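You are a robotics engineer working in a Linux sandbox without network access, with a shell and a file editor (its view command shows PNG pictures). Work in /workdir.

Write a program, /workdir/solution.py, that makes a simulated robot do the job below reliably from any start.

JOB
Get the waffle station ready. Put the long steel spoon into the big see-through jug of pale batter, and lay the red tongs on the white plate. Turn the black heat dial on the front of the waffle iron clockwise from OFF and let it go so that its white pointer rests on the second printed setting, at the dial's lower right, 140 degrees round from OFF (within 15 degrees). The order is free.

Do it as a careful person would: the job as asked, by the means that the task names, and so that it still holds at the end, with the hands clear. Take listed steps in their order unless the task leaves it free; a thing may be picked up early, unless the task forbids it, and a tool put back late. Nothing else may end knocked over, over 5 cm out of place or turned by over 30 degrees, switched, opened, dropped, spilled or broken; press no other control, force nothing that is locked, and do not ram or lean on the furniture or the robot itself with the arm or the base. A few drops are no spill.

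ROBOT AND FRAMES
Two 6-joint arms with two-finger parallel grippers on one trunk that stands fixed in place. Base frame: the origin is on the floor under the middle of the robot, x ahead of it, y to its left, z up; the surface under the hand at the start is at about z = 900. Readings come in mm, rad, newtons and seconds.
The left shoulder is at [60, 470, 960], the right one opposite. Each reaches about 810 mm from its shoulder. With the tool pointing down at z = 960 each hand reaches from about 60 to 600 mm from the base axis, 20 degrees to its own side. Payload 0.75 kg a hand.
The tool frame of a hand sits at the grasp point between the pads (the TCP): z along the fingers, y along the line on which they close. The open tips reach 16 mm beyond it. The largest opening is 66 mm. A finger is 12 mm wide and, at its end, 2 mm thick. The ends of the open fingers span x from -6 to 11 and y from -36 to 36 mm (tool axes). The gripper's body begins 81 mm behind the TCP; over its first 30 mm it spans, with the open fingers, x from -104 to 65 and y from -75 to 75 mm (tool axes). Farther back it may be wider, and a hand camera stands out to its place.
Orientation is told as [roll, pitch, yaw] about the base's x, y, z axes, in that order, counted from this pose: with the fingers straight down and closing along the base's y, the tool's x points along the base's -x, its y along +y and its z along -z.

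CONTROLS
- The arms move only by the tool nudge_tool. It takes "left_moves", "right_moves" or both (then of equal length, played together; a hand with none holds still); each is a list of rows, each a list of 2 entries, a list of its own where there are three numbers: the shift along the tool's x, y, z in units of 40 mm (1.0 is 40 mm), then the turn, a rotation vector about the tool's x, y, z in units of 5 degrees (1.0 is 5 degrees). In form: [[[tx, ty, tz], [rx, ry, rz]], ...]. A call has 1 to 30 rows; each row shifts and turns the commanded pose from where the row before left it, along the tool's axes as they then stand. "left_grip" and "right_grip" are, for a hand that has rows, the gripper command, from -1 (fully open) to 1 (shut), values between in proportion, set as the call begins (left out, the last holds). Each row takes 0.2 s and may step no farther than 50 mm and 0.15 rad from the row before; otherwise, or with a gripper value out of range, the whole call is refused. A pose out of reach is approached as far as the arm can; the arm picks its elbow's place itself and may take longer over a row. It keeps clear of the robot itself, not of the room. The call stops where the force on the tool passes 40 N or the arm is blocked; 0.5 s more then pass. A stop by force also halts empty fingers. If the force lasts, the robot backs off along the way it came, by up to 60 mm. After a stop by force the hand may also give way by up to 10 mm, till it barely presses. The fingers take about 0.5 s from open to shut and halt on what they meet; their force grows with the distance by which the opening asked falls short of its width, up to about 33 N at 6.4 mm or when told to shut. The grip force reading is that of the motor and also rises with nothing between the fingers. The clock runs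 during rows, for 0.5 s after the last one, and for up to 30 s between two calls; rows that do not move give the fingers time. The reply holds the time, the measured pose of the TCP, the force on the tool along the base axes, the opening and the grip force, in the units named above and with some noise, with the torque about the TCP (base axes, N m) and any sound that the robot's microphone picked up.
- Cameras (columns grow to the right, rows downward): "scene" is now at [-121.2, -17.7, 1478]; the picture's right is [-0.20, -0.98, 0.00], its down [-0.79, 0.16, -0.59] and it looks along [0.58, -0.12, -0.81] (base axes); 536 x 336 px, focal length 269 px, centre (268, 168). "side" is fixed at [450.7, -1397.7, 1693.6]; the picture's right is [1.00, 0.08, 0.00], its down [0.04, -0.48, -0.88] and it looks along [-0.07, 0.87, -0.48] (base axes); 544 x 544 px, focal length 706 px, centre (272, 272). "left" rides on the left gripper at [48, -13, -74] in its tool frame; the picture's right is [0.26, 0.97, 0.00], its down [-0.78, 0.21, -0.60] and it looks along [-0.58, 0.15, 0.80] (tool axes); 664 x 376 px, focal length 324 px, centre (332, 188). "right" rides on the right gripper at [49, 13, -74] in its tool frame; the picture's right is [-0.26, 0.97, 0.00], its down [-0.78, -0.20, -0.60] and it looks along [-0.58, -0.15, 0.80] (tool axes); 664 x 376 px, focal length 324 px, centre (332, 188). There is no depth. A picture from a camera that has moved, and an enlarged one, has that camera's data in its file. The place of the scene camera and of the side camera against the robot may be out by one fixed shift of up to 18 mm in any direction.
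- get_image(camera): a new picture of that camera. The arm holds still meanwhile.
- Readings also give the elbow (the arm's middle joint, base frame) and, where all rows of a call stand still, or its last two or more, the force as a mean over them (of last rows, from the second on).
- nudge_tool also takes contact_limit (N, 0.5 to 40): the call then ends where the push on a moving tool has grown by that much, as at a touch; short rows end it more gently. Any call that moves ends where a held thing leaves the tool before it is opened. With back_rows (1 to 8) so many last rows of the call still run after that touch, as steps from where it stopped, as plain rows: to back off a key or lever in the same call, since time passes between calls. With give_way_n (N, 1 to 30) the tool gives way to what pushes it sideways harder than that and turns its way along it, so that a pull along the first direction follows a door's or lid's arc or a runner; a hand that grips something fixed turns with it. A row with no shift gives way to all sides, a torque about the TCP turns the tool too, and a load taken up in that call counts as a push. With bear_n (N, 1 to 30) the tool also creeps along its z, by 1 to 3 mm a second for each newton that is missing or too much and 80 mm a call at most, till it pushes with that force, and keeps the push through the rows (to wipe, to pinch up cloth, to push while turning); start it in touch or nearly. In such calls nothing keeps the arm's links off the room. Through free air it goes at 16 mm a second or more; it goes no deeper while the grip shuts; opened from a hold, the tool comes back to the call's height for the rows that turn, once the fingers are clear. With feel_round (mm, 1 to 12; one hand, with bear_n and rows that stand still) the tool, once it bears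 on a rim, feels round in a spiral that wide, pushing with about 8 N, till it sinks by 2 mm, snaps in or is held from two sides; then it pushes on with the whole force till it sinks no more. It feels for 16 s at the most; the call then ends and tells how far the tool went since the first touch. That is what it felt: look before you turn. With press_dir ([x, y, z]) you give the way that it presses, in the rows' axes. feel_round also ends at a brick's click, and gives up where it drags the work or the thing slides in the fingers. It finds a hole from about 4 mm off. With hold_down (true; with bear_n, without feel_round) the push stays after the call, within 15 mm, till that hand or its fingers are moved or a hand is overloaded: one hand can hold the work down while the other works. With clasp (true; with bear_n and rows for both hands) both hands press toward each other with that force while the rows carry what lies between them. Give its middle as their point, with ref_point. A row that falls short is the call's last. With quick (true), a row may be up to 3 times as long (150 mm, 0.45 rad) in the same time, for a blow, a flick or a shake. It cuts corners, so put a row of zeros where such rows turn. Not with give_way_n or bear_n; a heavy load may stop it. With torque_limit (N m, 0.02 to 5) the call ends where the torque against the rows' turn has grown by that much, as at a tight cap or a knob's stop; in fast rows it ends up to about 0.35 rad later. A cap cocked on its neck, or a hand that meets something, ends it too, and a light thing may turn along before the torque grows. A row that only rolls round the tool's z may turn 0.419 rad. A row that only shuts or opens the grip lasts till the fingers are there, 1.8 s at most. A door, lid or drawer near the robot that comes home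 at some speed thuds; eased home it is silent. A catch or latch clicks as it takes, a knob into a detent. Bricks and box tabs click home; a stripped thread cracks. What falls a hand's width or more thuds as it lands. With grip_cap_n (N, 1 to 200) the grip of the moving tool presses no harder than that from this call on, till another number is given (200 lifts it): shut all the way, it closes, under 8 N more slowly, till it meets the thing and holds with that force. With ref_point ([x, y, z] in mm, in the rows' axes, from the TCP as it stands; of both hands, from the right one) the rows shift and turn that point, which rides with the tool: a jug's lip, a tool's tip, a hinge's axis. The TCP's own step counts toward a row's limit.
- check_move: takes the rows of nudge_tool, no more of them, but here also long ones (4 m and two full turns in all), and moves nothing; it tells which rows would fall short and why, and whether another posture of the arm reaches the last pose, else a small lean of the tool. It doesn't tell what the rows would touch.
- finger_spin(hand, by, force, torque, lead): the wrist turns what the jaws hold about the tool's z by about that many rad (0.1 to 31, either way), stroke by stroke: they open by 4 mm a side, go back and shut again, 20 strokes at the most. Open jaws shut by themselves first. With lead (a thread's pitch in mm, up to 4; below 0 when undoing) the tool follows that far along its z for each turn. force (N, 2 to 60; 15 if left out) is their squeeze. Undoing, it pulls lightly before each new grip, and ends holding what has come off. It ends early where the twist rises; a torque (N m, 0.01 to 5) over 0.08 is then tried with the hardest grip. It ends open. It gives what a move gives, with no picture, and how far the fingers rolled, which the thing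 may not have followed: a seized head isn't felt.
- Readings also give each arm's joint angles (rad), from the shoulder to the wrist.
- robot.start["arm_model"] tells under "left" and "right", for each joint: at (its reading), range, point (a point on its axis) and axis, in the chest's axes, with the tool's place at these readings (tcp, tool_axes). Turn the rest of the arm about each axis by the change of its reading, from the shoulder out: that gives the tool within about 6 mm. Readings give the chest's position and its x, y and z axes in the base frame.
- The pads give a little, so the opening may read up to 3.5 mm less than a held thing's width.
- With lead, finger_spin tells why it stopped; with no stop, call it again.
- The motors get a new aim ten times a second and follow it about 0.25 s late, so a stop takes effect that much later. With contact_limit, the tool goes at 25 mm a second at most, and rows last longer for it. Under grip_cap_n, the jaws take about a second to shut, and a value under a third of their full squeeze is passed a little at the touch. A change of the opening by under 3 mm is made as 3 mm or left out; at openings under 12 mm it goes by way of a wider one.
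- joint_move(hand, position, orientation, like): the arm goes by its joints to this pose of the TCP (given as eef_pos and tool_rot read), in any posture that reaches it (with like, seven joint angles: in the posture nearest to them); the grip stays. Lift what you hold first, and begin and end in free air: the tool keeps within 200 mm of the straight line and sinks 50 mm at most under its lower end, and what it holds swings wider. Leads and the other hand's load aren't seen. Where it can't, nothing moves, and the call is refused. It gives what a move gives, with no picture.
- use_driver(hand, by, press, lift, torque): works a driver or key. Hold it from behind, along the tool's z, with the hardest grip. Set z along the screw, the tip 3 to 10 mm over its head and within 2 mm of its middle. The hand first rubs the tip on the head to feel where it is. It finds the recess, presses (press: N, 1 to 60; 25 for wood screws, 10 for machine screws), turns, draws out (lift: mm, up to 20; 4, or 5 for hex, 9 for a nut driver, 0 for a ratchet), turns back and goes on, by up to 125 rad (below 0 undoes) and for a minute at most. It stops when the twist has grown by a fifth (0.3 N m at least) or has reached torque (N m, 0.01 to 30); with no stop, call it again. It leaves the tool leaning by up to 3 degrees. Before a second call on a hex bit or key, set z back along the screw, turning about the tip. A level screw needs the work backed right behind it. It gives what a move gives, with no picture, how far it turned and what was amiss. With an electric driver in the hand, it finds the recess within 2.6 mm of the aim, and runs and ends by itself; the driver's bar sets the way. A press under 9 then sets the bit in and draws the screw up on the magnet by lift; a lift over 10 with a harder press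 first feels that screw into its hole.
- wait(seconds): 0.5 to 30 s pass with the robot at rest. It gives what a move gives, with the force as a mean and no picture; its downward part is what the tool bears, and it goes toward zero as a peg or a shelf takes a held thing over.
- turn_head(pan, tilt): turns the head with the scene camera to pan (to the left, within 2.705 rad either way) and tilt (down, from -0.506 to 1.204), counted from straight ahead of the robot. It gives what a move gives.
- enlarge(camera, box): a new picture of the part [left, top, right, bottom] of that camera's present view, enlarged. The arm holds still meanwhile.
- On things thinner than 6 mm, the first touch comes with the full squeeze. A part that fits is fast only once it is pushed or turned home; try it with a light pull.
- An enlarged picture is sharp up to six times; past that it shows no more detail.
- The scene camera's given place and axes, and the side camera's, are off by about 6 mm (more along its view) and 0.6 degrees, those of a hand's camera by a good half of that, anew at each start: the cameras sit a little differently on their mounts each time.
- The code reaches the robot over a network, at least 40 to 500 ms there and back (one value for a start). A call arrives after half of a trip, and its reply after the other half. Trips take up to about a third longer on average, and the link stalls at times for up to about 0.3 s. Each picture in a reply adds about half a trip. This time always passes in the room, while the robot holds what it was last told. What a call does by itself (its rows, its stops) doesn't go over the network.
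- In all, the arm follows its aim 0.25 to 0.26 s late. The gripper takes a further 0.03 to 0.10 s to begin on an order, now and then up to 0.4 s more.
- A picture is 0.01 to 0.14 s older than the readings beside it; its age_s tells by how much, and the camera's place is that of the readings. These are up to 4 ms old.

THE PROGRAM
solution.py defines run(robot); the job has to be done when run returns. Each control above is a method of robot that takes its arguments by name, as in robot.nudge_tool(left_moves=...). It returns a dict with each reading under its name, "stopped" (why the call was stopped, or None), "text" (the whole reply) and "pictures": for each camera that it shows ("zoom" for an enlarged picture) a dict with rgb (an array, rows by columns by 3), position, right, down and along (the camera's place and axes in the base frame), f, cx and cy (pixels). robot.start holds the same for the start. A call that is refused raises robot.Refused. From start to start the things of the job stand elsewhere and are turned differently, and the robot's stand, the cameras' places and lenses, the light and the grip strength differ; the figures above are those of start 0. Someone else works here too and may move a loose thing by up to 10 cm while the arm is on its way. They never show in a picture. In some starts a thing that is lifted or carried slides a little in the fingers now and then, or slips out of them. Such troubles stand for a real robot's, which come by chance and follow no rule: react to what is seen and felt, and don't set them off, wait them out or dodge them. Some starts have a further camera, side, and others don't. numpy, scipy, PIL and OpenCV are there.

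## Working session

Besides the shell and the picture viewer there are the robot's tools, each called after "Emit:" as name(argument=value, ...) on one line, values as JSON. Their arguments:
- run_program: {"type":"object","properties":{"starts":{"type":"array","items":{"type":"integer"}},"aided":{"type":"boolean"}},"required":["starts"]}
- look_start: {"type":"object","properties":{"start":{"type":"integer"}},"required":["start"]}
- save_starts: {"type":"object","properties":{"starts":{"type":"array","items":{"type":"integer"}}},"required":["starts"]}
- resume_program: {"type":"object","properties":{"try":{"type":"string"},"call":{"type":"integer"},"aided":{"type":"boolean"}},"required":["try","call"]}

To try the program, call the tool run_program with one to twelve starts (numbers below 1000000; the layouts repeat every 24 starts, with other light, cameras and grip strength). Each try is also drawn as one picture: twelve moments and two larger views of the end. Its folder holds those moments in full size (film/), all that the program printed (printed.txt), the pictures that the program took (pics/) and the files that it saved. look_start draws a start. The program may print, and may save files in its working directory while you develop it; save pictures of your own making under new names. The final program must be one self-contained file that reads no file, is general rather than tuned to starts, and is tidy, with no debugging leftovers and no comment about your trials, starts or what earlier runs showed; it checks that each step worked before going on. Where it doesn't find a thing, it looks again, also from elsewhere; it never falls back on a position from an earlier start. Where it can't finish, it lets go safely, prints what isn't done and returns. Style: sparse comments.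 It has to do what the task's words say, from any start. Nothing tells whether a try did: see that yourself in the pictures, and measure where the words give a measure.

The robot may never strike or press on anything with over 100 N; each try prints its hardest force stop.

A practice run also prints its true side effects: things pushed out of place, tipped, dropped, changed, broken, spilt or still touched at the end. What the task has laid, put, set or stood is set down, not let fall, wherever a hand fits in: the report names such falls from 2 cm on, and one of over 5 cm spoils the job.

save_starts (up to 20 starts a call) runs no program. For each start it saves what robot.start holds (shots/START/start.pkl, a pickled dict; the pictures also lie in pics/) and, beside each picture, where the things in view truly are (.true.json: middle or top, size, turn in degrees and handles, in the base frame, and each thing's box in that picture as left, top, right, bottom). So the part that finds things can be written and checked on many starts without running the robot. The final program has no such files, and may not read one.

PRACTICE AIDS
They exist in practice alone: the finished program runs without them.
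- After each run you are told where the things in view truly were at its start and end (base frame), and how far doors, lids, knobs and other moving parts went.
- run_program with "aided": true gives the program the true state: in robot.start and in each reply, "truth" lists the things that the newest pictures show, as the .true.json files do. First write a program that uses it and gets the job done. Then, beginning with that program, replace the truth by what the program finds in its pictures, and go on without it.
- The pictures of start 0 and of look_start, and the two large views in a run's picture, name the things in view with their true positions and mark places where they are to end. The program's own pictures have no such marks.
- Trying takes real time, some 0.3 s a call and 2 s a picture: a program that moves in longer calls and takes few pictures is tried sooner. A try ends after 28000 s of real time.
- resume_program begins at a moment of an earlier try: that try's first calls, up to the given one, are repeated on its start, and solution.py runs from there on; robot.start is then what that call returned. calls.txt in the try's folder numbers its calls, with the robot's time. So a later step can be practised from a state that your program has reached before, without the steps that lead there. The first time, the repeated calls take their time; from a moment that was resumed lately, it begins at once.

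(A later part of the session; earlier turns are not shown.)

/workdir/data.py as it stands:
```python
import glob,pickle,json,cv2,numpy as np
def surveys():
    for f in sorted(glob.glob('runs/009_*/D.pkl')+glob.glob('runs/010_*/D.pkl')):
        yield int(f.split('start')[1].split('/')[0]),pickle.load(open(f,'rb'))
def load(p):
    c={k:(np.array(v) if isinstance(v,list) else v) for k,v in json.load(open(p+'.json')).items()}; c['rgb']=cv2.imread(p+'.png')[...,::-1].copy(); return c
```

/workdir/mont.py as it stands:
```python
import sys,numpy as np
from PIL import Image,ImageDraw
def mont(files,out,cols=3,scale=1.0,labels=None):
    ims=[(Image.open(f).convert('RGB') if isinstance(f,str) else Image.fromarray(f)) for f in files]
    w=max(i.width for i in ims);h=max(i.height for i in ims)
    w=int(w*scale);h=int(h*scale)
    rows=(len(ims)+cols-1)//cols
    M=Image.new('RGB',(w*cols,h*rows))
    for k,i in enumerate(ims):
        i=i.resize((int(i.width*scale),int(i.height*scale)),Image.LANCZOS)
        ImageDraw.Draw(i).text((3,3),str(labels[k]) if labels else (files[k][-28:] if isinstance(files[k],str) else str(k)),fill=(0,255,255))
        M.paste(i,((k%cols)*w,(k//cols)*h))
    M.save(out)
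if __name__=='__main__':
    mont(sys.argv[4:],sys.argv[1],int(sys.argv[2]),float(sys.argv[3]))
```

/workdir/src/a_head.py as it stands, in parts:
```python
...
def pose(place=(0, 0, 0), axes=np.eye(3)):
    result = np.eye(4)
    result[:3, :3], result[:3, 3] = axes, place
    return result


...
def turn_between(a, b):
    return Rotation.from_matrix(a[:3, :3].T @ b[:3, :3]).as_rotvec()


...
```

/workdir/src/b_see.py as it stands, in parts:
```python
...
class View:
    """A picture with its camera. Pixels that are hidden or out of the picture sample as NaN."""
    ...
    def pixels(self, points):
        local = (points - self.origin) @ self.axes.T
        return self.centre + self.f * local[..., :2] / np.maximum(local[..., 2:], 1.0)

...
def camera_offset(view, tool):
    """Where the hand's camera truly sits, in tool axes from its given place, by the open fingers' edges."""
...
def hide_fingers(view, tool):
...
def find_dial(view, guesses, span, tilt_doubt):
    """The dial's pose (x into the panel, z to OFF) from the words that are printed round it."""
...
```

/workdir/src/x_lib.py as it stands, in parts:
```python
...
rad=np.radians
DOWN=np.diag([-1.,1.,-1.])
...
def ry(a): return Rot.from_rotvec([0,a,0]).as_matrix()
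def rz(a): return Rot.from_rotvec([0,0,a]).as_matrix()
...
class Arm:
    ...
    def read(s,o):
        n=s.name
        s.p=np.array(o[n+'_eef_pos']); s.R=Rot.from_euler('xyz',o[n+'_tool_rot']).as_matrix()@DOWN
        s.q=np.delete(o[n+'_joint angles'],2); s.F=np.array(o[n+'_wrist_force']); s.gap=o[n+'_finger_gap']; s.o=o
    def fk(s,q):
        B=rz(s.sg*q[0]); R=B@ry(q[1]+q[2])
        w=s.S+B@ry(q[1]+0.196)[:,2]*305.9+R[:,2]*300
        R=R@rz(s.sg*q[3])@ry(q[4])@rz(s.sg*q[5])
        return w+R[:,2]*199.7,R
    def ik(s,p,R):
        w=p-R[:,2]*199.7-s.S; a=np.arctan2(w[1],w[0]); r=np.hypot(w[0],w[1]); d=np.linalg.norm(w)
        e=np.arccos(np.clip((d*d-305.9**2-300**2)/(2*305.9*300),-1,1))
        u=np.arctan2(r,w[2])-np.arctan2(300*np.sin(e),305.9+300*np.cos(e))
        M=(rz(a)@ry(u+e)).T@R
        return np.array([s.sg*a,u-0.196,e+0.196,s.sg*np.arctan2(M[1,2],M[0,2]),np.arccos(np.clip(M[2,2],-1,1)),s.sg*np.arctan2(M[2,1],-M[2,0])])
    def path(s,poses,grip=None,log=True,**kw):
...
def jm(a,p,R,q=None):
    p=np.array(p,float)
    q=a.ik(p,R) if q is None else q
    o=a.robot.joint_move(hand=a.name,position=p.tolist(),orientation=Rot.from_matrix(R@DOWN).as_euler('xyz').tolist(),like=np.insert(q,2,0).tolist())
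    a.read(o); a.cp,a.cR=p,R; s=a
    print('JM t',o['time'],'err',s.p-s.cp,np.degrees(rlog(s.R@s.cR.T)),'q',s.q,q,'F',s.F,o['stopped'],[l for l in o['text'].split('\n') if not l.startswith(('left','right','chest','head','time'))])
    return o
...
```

View /workdir/v/a.png

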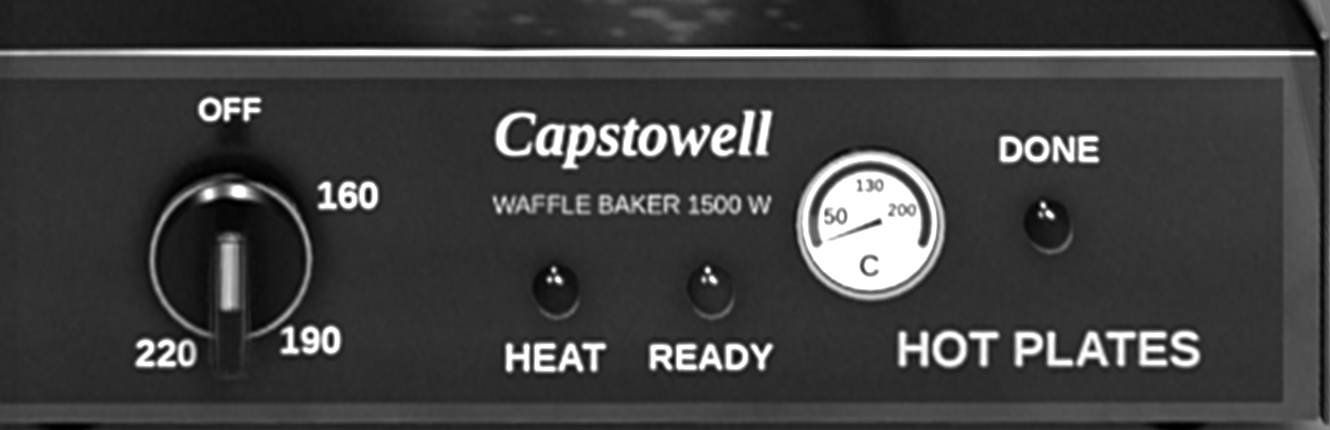

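```bash
cd /workdir && sed -i "0,/T=D\['truth'\]; p=/s//T={t['name']:t for t in D['truth']}; p=/" t11.py && python3 t11.py
```

```text
1 13 left [-141.    16.9   56.7] None
1 14 left [-71.1  26.2  23.5] err [ 10.43  31.79 -20.08] [-1.41  0.35  3.44] 4 0.019634954084936207 (array([1.8 , 0.15]), np.float32(1.125097))
1 15 left [-68.   23.   27.4] err [  7.41  31.55 -22.19] [-1.48  5.12  4.99] 4 0.026179938779914945 (array([1.05, 0.3 ]), np.float32(1.0216175))
1 16 left [-67.5  22.4  30. ] err [  6.63  27.08 -21.68] [-1.75  5.19  3.78] 10 0.019634954084936207 (array([ 0.45, -0.6 ]), np.float32(1.0534136))
1 30 right [-142.3  -20.3   55.3] err [ 6.54 -2.04  8.12] [ 2.54 -1.73 -1.8 ] 10 -0.006544984694978736 (array([0.07, 0.15]), np.float32(1.1297839))
1 31 right [-69.3 -26.3  23.6] err [-9.97  6.35  4.53] [ 2.49 -1.71 -1.48] 7 0.0719948316447661 (array([-0.53,  0.6 ]), np.float32(0.47638124))
1 32 right [-68.2 -25.4  24.7] err [-2.39 -1.18  4.02] [ 2.54 -1.18 -0.41] 4 0.0 (array([ 0.  , -0.53]), np.float32(1.0320176))
1 33 right [-68.2 -24.2  26.5] err [ 5.9  -1.62  4.4 ] [ 2.43 -1.32 -1.69] 10 -0.013089969389957472 (array([ 0.53, -0.38]), np.float32(1.0692945))
5 13 left [-141.6   17.8   57.2] err [10.28  7.01 -1.89] [-2.    0.02  1.36] 4 0.019634954084936207 (array([ 1.05, -0.22]), np.float32(1.107914))
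5 14 left [-70.7  24.1  23.1] err [ 3.07  4.97 -0.29] [-1.92  0.66  1.19] 4 0.013089969389957472 (array([ 0.07, -0.07]), np.float32(1.0927436))
5 15 left [-68.7  21.3  27. ] None
5 16 left [-68.   21.7  28.7] err [ 2.64  2.15 -2.79] [-2.19  1.03  0.96] 11 0.0 (array([0.38, 0.45]), np.float32(1.0776731))
5 30 right [-140.8  -20.4   55.3] err [ 0.35 20.34 21.02] [-5.13 -4.35  3.66] 9 0.019634954084936207 (array([0.  , 0.07]), np.float32(1.1162741))
5 31 right [-67.6 -26.5  21.5] err [-8.75 21.82 13.63] [-5.83 -2.87  3.98] 8 None (array([-0.97,  4.05]), np.float32(0.14877546))
5 32 right [-67.  -25.6  23.1] err [-3.73 21.86 12.76] [-5.6  -4.23  4.7 ] 5 0.013089969389957472 (array([0.3, 0. ]), np.float32(1.06236))
5 33 right [-66.9 -23.4  28.5] err [-2.41 17.42 12.11] [-5.84 -4.03  3.61] 9 None (array([-2.25, -2.85]), np.float32(0.09990131))
21 13 left [-141.6   18.6   54. ] err [ -1.25 -15.34  10.55] [-6.01  0.51 -0.42] 4 0.0 (array([-0.67, -0.3 ]), np.float32(1.1393477))
21 14 left [-70.9  25.1  25.4] None
21 15 left [-69.2  24.5  28.7] None
21 16 left [-68.9  24.4  29.3] err [ -7.62 -16.51   7.94] [-6.08 -1.1  -0.92] 9 -0.013089969389957472 (array([0.23, 0.53]), np.float32(1.0361798))
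21 30 right [-142.2  -17.7   57.1] err [  5.08 -22.29 -19.73] [ 0.42  3.59 -2.77] 6 0.006544984694978736 (array([ 0.38, -0.15]), np.float32(0.88147724))
21 31 right [-70.6 -24.4  25.8] err [  7.89 -21.21 -12.65] [ 0.98  4.39 -2.84] 6 0.026179938779914945 (array([-0.3, -0.3]), np.float32(1.104923))
21 32 right [-70.2 -23.7  25.7] None
21 33 right [-69.4 -23.   29.7] err [  6.47 -21.01 -14.34] [ 1.01  3.43 -2.29] 11 0.0 (array([0.6 , 0.68]), np.float32(1.0898285))
0 [539. -19.] spoon:[264, 119],-73 batter:[548, 168],-60 tongs:[415, -139],-65 side p:[435, -506],-44
1 [539.  31.] spoon:[390, 195],66 batter:[592, 273],17 tongs:[300, -151],-123 side p:[361, -463],-11
2 [589.  81.] spoon:[500, 376],83 batter:[630, 392],-162 tongs:[457, 38],-69 side p:[369, -269],57
3 [539.  31.] spoon:[346, 366],101 batter:[550, 303],93 tongs:[380, -11],-63 side p:[337, -298],87
4 [539. -19.] spoon:[292, 230],-26 batter:[533, 183],178 tongs:[355, -84],-43 side p:[385, -463],122
5 [539.  31.] spoon:[333, 164],-179 batter:[517, 303],-163 tongs:[339, -90],-61 side p:[445, -447],-4
6 [539. -19.] spoon:[353, 300],173 batter:[581, 199],-157 tongs:[318, -43],-21 side p:[363, -298],-24
7 [539.  31.] spoon:[305, 378],71 batter:[583, 437],-43 tongs:[386, 177],-12 side p:[384, -67],-157
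8 [589. -19.] spoon:[326, 217],89 batter:[593, 244],-175 tongs:[363, -196],-124 side p:[362, -484],-22
9 [539.  81.] spoon:[296, 382],71 batter:[526, 519],95 tongs:[362, 78],114 side p:[326, -302],61
10 [539.  31.] spoon:[288, 410],-167 batter:[578, 279],162 tongs:[335, -34],172 side p:[333, -311],-179
11 [539.  81.] spoon:[309, 410],-44 batter:[495, 332],162 tongs:[317, 155],76 side p:[386, -200],30
12 [539. -19.] spoon:[313, 218],-168 batter:[575, 326],65 tongs:[324, -4],42 side p:[352, -381],130
13 [539.  31.] spoon:[326, 206],46 batter:[554, 292],-28 tongs:[335, -37],25 side p:[341, -320],-67
14 [539. -19.] spoon:[347, 174],160 batter:[537, 153],-79 tongs:[367, -154],141 side p:[360, -507],-151
15 [539.  31.] spoon:[398, 242],167 batter:[501, 421],101 tongs:[368, 35],38 side p:[338, -261],-1
16 [539. -19.] spoon:[312, 287],141 batter:[590, 151],-179 tongs:[373, -85],-179 side p:[345, -408],-148
17 [539. -69.] spoon:[339, 196],-4 batter:[570, 252],-129 tongs:[342, 2],-172 side p:[348, -241],11
18 [539.  31.] spoon:[278, 355],65 batter:[595, 214],-62 tongs:[365, -39],-80 side p:[388, -325],149
19 [539. -69.] spoon:[337, 185],89 batter:[577, 313],50 tongs:[431, -113],-82 side p:[313, -396],164
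20 [539.  31.] spoon:[364, 158],10 batter:[591, 248],3 tongs:[371, -116],29 side p:[327, -358],6
21 [589. -19.] spoon:[347, 205],4 batter:[571, 325],6 tongs:[390, -94],0 side p:[409, -321],-83
22 [539.  31.] spoon:[361, 380],5 batter:[576, 228],113 tongs:[269, -66],-90 side p:[403, -424],-73
23 [539. -19.] spoon:[291, 256],-132 batter:[527, 473],28 tongs:[375, 25],-144 side p:[358, -249],-113
{'spoon': (array([-248.,  275.,  909.]), [189.0, 39.0, 18.0]), 'batter jug': (array([-12., 492., 973.]), [140.0, 108.0, 145.0]), 'tongs': (array([-164.,   44.,  915.]), [269.0, 45.0, 30.0]), 'side plate': (array([-181., -230.,  910.]), [200.0, 197.0, 20.0]), 'waffle heat dial': (array([ -7.,   0., 964.]), None), 'blender speed dial': (array([ 111.,  690., 1066.]), None)}
```

View /workdir/v/a.png

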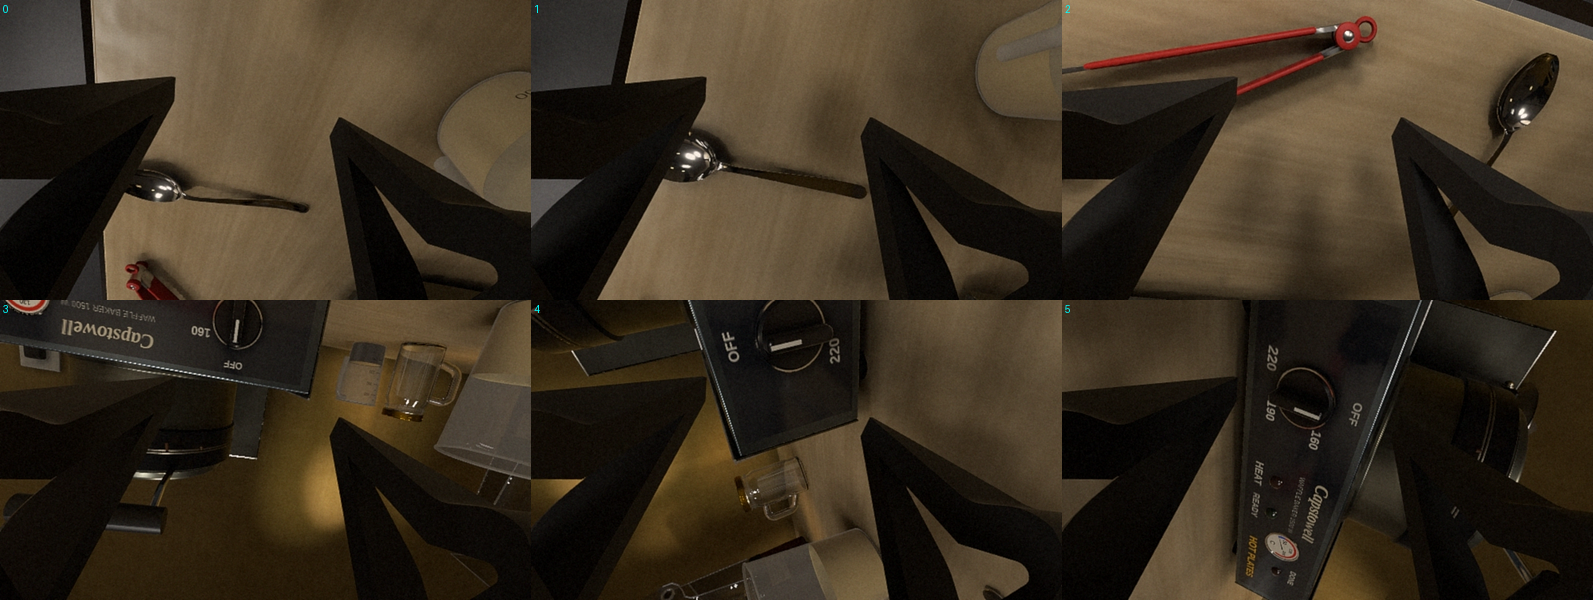

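```bash
cd /workdir && cat > t11.py <<'E'
import time,sys
for f in ['a_head','dbg','b_see']: exec(open(f'src/{f}.py').read())
from data import *
from mont import mont
np.set_printoptions(precision=2,suppress=True,linewidth=200)
ims=[]
for s,i in ((1,30),(1,31),(1,33),(5,31),(5,33),(5,16)):
    D=pickle.load(open(f'runs/005_start{s}/D.pkl','rb'))
    T={t['name']:t for t in D['truth']}; p=np.array(T['waffle heat dial']['pivot'])
    arm,tag,c,tp,tR,q,cp,cR=D['hand'][i]
    v=View(c); tool=pose(tp,tR); o,qq=camera_offset(v,tool); v.origin=v.origin+tR@o; hide_fingers(v,tool)
    r=find_dial(v,[pose(p+[x,0,0]) for x in (0,-10,10,-20,20)],(50,50),4*DEG)
    print(s,i,arm,'f',c['f'],'off',o,qq,'err',r[0][:3,3]-p,turn_between(np.eye(4),r[0])/DEG,r[1],DBG['words'][1].T)
    im=np.uint8(np.clip(c['rgb']*1.6,0,255)).copy()
    for t,ri,up,w,h in PANEL_WORDS:
        P=v.pixels(at(r[0],np.array([0,-ri,up])+np.array([[0,1,1],[0,1,-1],[0,-1,-1],[0,-1,1]])*[0,w/2,h/2]))
        cv2.polylines(im,[np.int32(P*16)],True,(0,255,0),1,cv2.LINE_AA,4)
    P=v.pixels(at(r[0],[[-21.5,4.2,18],[-21.5,-4.2,18],[-21.5,-4.2,-18],[-21.5,4.2,-18]])); cv2.polylines(im,[np.int32(P*16)],True,(0,255,255),1,cv2.LINE_AA,4)
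    for sd in (-1,1): cv2.polylines(im,[np.int32(16*v.pixels(at(tool,FINGER_OUTLINE*[1,sd,1])))],False,(255,0,255),1,cv2.LINE_AA,4)
    ims.append(im)
mont(ims,'v/a.png',3,0.9)
E
python3 t11.py
```

```text
1 30 right f 324.0 off [-2.48 -0.08  1.72] 0.6656852 err [ 6.54 -2.04  8.12] [ 2.54 -1.73 -1.8 ] 10 [[-0.    0.05  0.02 -0.2   0.28  0.15 -0.2   0.04 -0.27  0.09]
 [-0.06 -0.02  0.03  0.06 -0.05  0.25 -0.23  0.01  0.05 -0.04]]
1 31 right f 324.0 off [  4.65   6.75 -11.47] 0.560706 err [-9.97  6.35  4.53] [ 2.49 -1.71 -1.48] 7 [[ 0.01  0.02  0.01 -0.22  0.22  0.02 -0.06]
 [-0.01 -0.    0.01  0.05 -0.06  0.02 -0.  ]]
1 33 right f 324.0 off [-2.7  0.9  2.4] 0.7956126 err [ 5.9  -1.62  4.4 ] [ 2.43 -1.32 -1.69] 10 [[-0.02  0.    0.03  0.02 -0.01 -0.   -0.01  0.   -0.01 -0.01]
 [-0.02 -0.03 -0.01  0.15 -0.14 -0.03  0.13 -0.06  0.01  0.03]]
5 31 right f 324.0 off [  4.65  -1.35 -10.65] 0.39031816 err [-8.75 21.82 13.63] [-5.83 -2.87  3.98] 8 [[-0.1   0.25 -0.04 -0.2   0.04  0.1  -0.1   0.07]
 [-0.25 -0.06  0.07  0.08 -0.02  0.19  0.01 -0.06]]
5 33 right f 324.0 off [ 3.15 -2.55 -4.95] 0.7746711 err [-2.41 17.42 12.11] [-5.84 -4.03  3.61] 9 [[-0.02  0.01  0.04 -0.01 -0.    0.01  0.02  0.03 -0.09]
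 [-0.03 -0.    0.14 -0.16 -0.05  0.09 -0.05  0.06  0.01]]
5 16 left f 324.0 off [ 1.2   3.52 -1.5 ] 0.6114331 err [ 2.64  2.15 -2.79] [-2.19  1.03  0.96] 11 [[ 0.1  -0.06  0.01 -0.03  0.    0.02 -0.02 -0.07  0.02  0.    0.02]
 [ 0.04 -0.05 -0.17  0.13 -0.   -0.13 -0.07  0.19 -0.06  0.1   0.02]]
```

View /workdir/v/a.png

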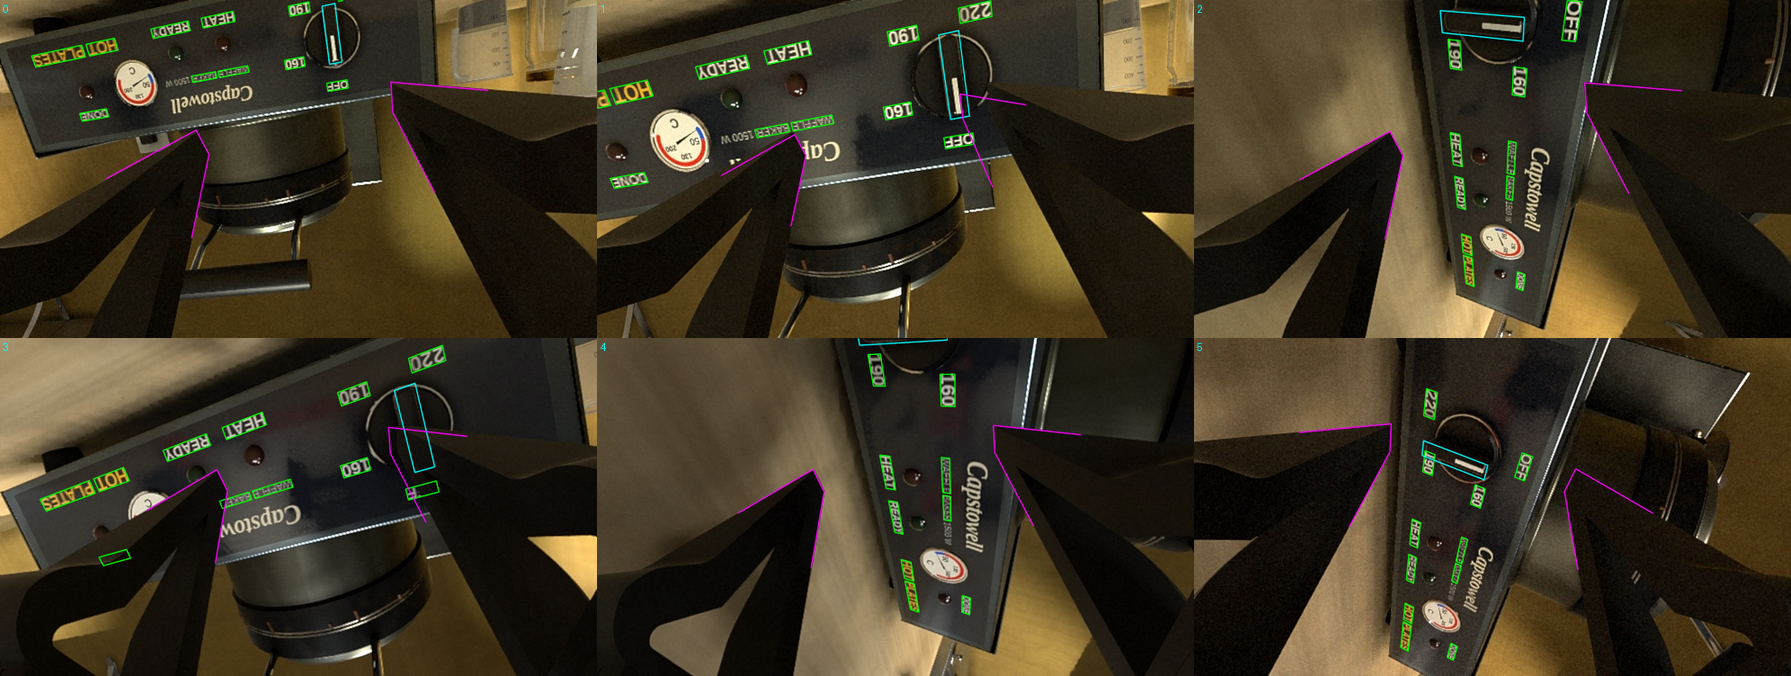

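```bash
cd /workdir && cat > src/x6.py <<'E'
def run(robot):
    a=Arm(robot,'left')
    for p,R in (([350,250,1000],rz(-0.6)@DOWN),([330,0,1000],rz(0.5)@DOWN),([400,80,1060],rz(-0.2)@ry(-1.0)@DOWN)):
        jm(a,p,R); q0=a.ik(a.cp,a.cR)
        for d in (3,0,-0.5,-1,-1.5,-2,-3,0,1,2,3):
            q=q0+rad(d)*np.array([1,1,-1,1,1,1]); a.path([a.fk(q)],log=False)
            print(d,'q-q0',np.degrees(a.q-q0).round(2),'lag',np.degrees(a.q-q).round(2),a.F)
        for k in range(2):
            a.path([a.fk(q)]*3,log=False); print('hold',np.degrees(a.q-q).round(2))
E
cat src/x_lib.py src/x6.py > solution.py
```

```text
(no output)
```

Emit:
run_program(starts=[5], aided=true)

```text
start 5: the program ran to its end; ended at 50 s after 42 calls; force stops 0; side effects: none; picture: runs/011_start5/film.png
truly, at the start (base frame, mm): spoon middle [333.0, 164.0, 909.0], turned -179.0 degrees; batter jug middle [517.0, 303.0, 973.0], turned -163.0 degrees; tongs middle [339.0, -90.0, 915.0], turned -61.0 degrees; side plate middle [445.0, -447.0, 910.0], turned -4.0 degrees; waffle heat dial middle [532.0, 31.0, 964.0], turned to 0.0 degrees (shut 0.0, open 210.0)
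truly, at the end (base frame, mm): spoon middle [333.0, 164.0, 909.0], turned -179.0 degrees; batter jug middle [517.0, 303.0, 973.0], turned -163.0 degrees; tongs middle [339.0, -90.0, 915.0], turned -61.0 degrees; side plate middle [445.0, -447.0, 910.0], turned -4.0 degrees; waffle heat dial middle [532.0, 31.0, 964.0], turned to 0.0 degrees (shut 0.0, open 210.0); top counter unit drawer middle [452.0, -99.0, 779.0], slid to 0.0 (shut 0.0, open 475.0); waffle iron lid middle [711.0, -68.0, 1127.0], turned to -0.0 degrees (shut 0.0, open 86.0); waffle iron middle [742.0, -68.0, 1040.0], turned -90.0 degrees; second counter unit drawer middle [452.0, -99.0, 635.0], slid to 0.0 (shut 0.0, open 475.0)
truly, parts that move: waffle heat dial turns from 0 (shut) to 210 (open) degrees: 0 at the start, 0 to 0 on the way, 0 at the end; top counter unit drawer slides from 0 (shut) to 475 (open) mm: 0 at the start, 0 to 0 on the way, 0 at the end; second counter unit drawer slides from 0 (shut) to 475 (open) mm: 0 at the start, 0 to 0 on the way, 0 at the end; waffle iron lid turns from 0 (shut) to 86 (open) degrees: -0 at the start, -0 to -0 on the way, -0 at the end
0.29  0.53  0.21] [ 14.1 -25.    3.8]
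-0.5 q-q0 [-0.14  2.46  0.19 -0.52 -0.04 -0.25] lag [ 0.36  2.96 -0.31 -0.02  0.46  0.25] [ 17.1 -32.5   7.9]
-1 q-q0 [-0.71  2.06  0.7  -0.69 -0.44 -0.88] lag [ 0.29  3.06 -0.3   0.31  0.56  0.12] [ 13.8 -24.3   3.6]
-1.5 q-q0 [-1.22  1.37  1.5  -1.32 -1.24 -1.28] lag [0.28 2.87 0.   0.18 0.26 0.22] [ 17.2 -30.3   7. ]
-2 q-q0 [-1.91  0.85  1.96 -1.49 -1.76 -1.97] lag [ 0.09  2.85 -0.04  0.51  0.24  0.03] [ 19.  -30.5   6.8]
-3 q-q0 [-2.83  0.28  2.36 -2.69 -2.16 -3.06] lag [ 0.17  3.28 -0.64  0.31  0.84 -0.06] [ 14.1 -23.1   4. ]
0 q-q0 [-0.25  0.28  0.59 -0.17 -0.21 -0.36] lag [-0.25  0.28  0.59 -0.17 -0.21 -0.36] [-14.6  26.2 -10.5]
1 q-q0 [ 0.78  1.48 -0.85  0.92  0.93  0.84] lag [-0.22  0.48  0.15 -0.08 -0.07 -0.16] [-6.  11.4 -2.1]
2 q-q0 [ 1.7   1.94 -0.85  1.89  1.28  1.41] lag [-0.3  -0.06  1.15 -0.11 -0.72 -0.59] [-9.4 18.2 -5.6]
3 q-q0 [ 2.9   3.66 -2.91  2.69  3.05  2.61] lag [-0.1   0.66  0.09 -0.31  0.05 -0.39] [-13.4  27.6  -9.3]
hold [-0.1   0.89 -0.19 -0.19  0.28 -0.39]
hold [-0.1   0.89 -0.31 -0.19  0.28 -0.39]
JM t 35.6 err [  2.4  -1.6 -21.1] [1.74 1.44 0.78] q [ 1.11  0.21  1.67 -1.03  0.89  1.45] [ 1.11  0.16  1.67 -1.04  0.88  1.44] F [  8.  -16.    0.2] None []
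3 q-q0 [ 2.76  3.09 -2.06  2.83  2.58  2.95] lag [-0.24  0.09  0.94 -0.17 -0.42 -0.05] [-5.2 14.6 -2.5]
0 q-q0 [ 0.41  2.4  -0.23  0.76  0.57  0.15] lag [ 0.41  2.4  -0.23  0.76  0.57  0.15] [  6.7 -16.    0. ]
-0.5 q-q0 [-0.22  1.88  0.29  0.13  0.06 -0.66] lag [ 0.28  2.38 -0.21  0.63  0.56 -0.16] [  7.4 -16.6   0.2]
-1 q-q0 [-0.74  1.31  0.97 -0.38 -0.63 -0.94] lag [ 0.26  2.31 -0.03  0.62  0.37  0.06] [  5.7 -16.7   0.2]
-1.5 q-q0 [-1.31  0.68  1.43 -0.78 -1.32 -1.46] lag [ 0.19  2.18 -0.07  0.72  0.18  0.04] [  6.6 -16.8   1.2]
-2 q-q0 [-1.83  0.39  1.66 -1.19 -1.6  -2.38] lag [ 0.17  2.39 -0.34  0.81  0.4  -0.38] [  7.3 -15.9   0.4]
-3 q-q0 [-2.74 -0.58  2.64 -2.39 -2.52 -2.83] lag [ 0.26  2.42 -0.36  0.61  0.48  0.17] [  6.9 -15.9   0.9]
0 q-q0 [-0.22  0.11  0.97  0.13 -0.34 -0.26] lag [-0.22  0.11  0.97  0.13 -0.34 -0.26] [-5.9 13.5 -3.9]
1 q-q0 [ 0.87  1.31 -0.12  0.93  0.69  1.18] lag [-0.13  0.31  0.88 -0.07 -0.31  0.18] [-4.3 14.  -2.4]
2 q-q0 [ 1.78  2.11 -0.86  1.74  1.49  2.27] lag [-0.22  0.11  1.14 -0.26 -0.51  0.27] [-4.6 15.  -2.8]
3 q-q0 [ 2.58  3.09 -2.06  3.05  2.46  2.78] lag [-0.42  0.09  0.94  0.05 -0.54 -0.22] [-4.7 15.3 -2.8]
hold [-0.24  0.32  0.65  0.11 -0.19 -0.22]
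hold [-0.24  0.32  0.65  0.11 -0.19 -0.22]
```

```bash
cd /workdir && head -18 runs/011_start5/printed.txt | cut -c1-150
```

```text
JM t 1.6 err [0.3 2.2 0.6] [0.07 0.3  0.06] q [0.64 0.03 1.73 0.   1.38 0.04] [ 0.65  0.03  1.73 -0.    1.38  0.05] F [ 2.  -1.2  6.5] None []
3 q-q0 [ 2.81  2.99 -2.24  2.81  2.65  2.81] lag [-0.19 -0.01  0.76 -0.19 -0.35 -0.19] [-11.5   9.5  -4.8]
0 q-q0 [ 0.4   2.19 -0.35  0.11  0.47  0.29] lag [ 0.4   2.19 -0.35  0.11  0.47  0.29] [ 11.9 -11.4   2.8]
-0.5 q-q0 [-0.46  1.56  0.29 -0.29 -0.04 -0.4 ] lag [ 0.04  2.06 -0.21  0.21  0.46  0.1 ] [ 12.6 -10.7   3.2]
-1 q-q0 [-0.86  1.15  0.57 -0.92 -0.33 -0.69] lag [ 0.14  2.15 -0.43  0.08  0.67  0.31] [ 11.8 -10.4   3. ]
-1.5 q-q0 [-1.49  0.58  1.14 -1.38 -0.84 -1.72] lag [ 0.01  2.08 -0.36  0.12  0.66 -0.22] [12.6 -8.8  3. ]
-2 q-q0 [-2.01 -0.05  1.77 -1.78 -1.53 -2.12] lag [-0.01  1.95 -0.23  0.22  0.47 -0.12] [ 13.1 -10.3   3.9]
-3 q-q0 [-2.86 -1.02  2.86 -2.81 -2.5  -2.81] lag [ 0.14  1.98 -0.14  0.19  0.5   0.19] [13.7 -9.3  1.4]
0 q-q0 [-0.4  -0.16  0.74 -0.17  0.07 -0.4 ] lag [-0.4  -0.16  0.74 -0.17  0.07 -0.4 ] [-10.7   8.9  -5.9]
1 q-q0 [ 0.8   0.98 -0.46  0.69  1.11  0.57] lag [-0.2  -0.02  0.54 -0.31  0.11 -0.43] [-10.4   8.1  -5. ]
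2 q-q0 [ 1.83  1.96 -1.26  1.49  1.85  2.12] lag [-0.17 -0.04  0.74 -0.51 -0.15  0.12] [-11.    9.5  -5.4]
3 q-q0 [ 2.69  3.16 -2.35  2.92  2.88  2.81] lag [-0.31  0.16  0.65 -0.08 -0.12 -0.19] [-10.6   9.3  -6.1]
hold [-0.19  0.16  0.54 -0.08 -0.   -0.19]
hold [-0.19  0.16  0.48 -0.08  0.05 -0.19]
JM t 18.5 err [ 0.5  1.1 -7.1] [ 0.67  0.69 -0.12] q [1.04 0.76 0.62 0.01 1.77 1.54] [ 1.05  0.75  0.61 -0.    1.78  1.55] F [-14.   25.5  -9.6] None 
3 q-q0 [ 3.07  3.09 -1.82  2.69  2.65  3.02] lag [ 0.07  0.09  1.18 -0.31 -0.35  0.02] [-12.9  27.   -8.2]
0 q-q0 [ 0.27  3.09 -0.22  0.29  0.53  0.21] lag [ 0.27  3.09 -0.22  0.29  0.53  0.21] [ 14.1 -25.    3.8]
-0.5 q-q0 [-0.14  2.46  0.19 -0.52 -0.04 -0.25] lag [ 0.36  2.96 -0.31 -0.02  0.46  0.25] [ 17.1 -32.5   7.9]
```

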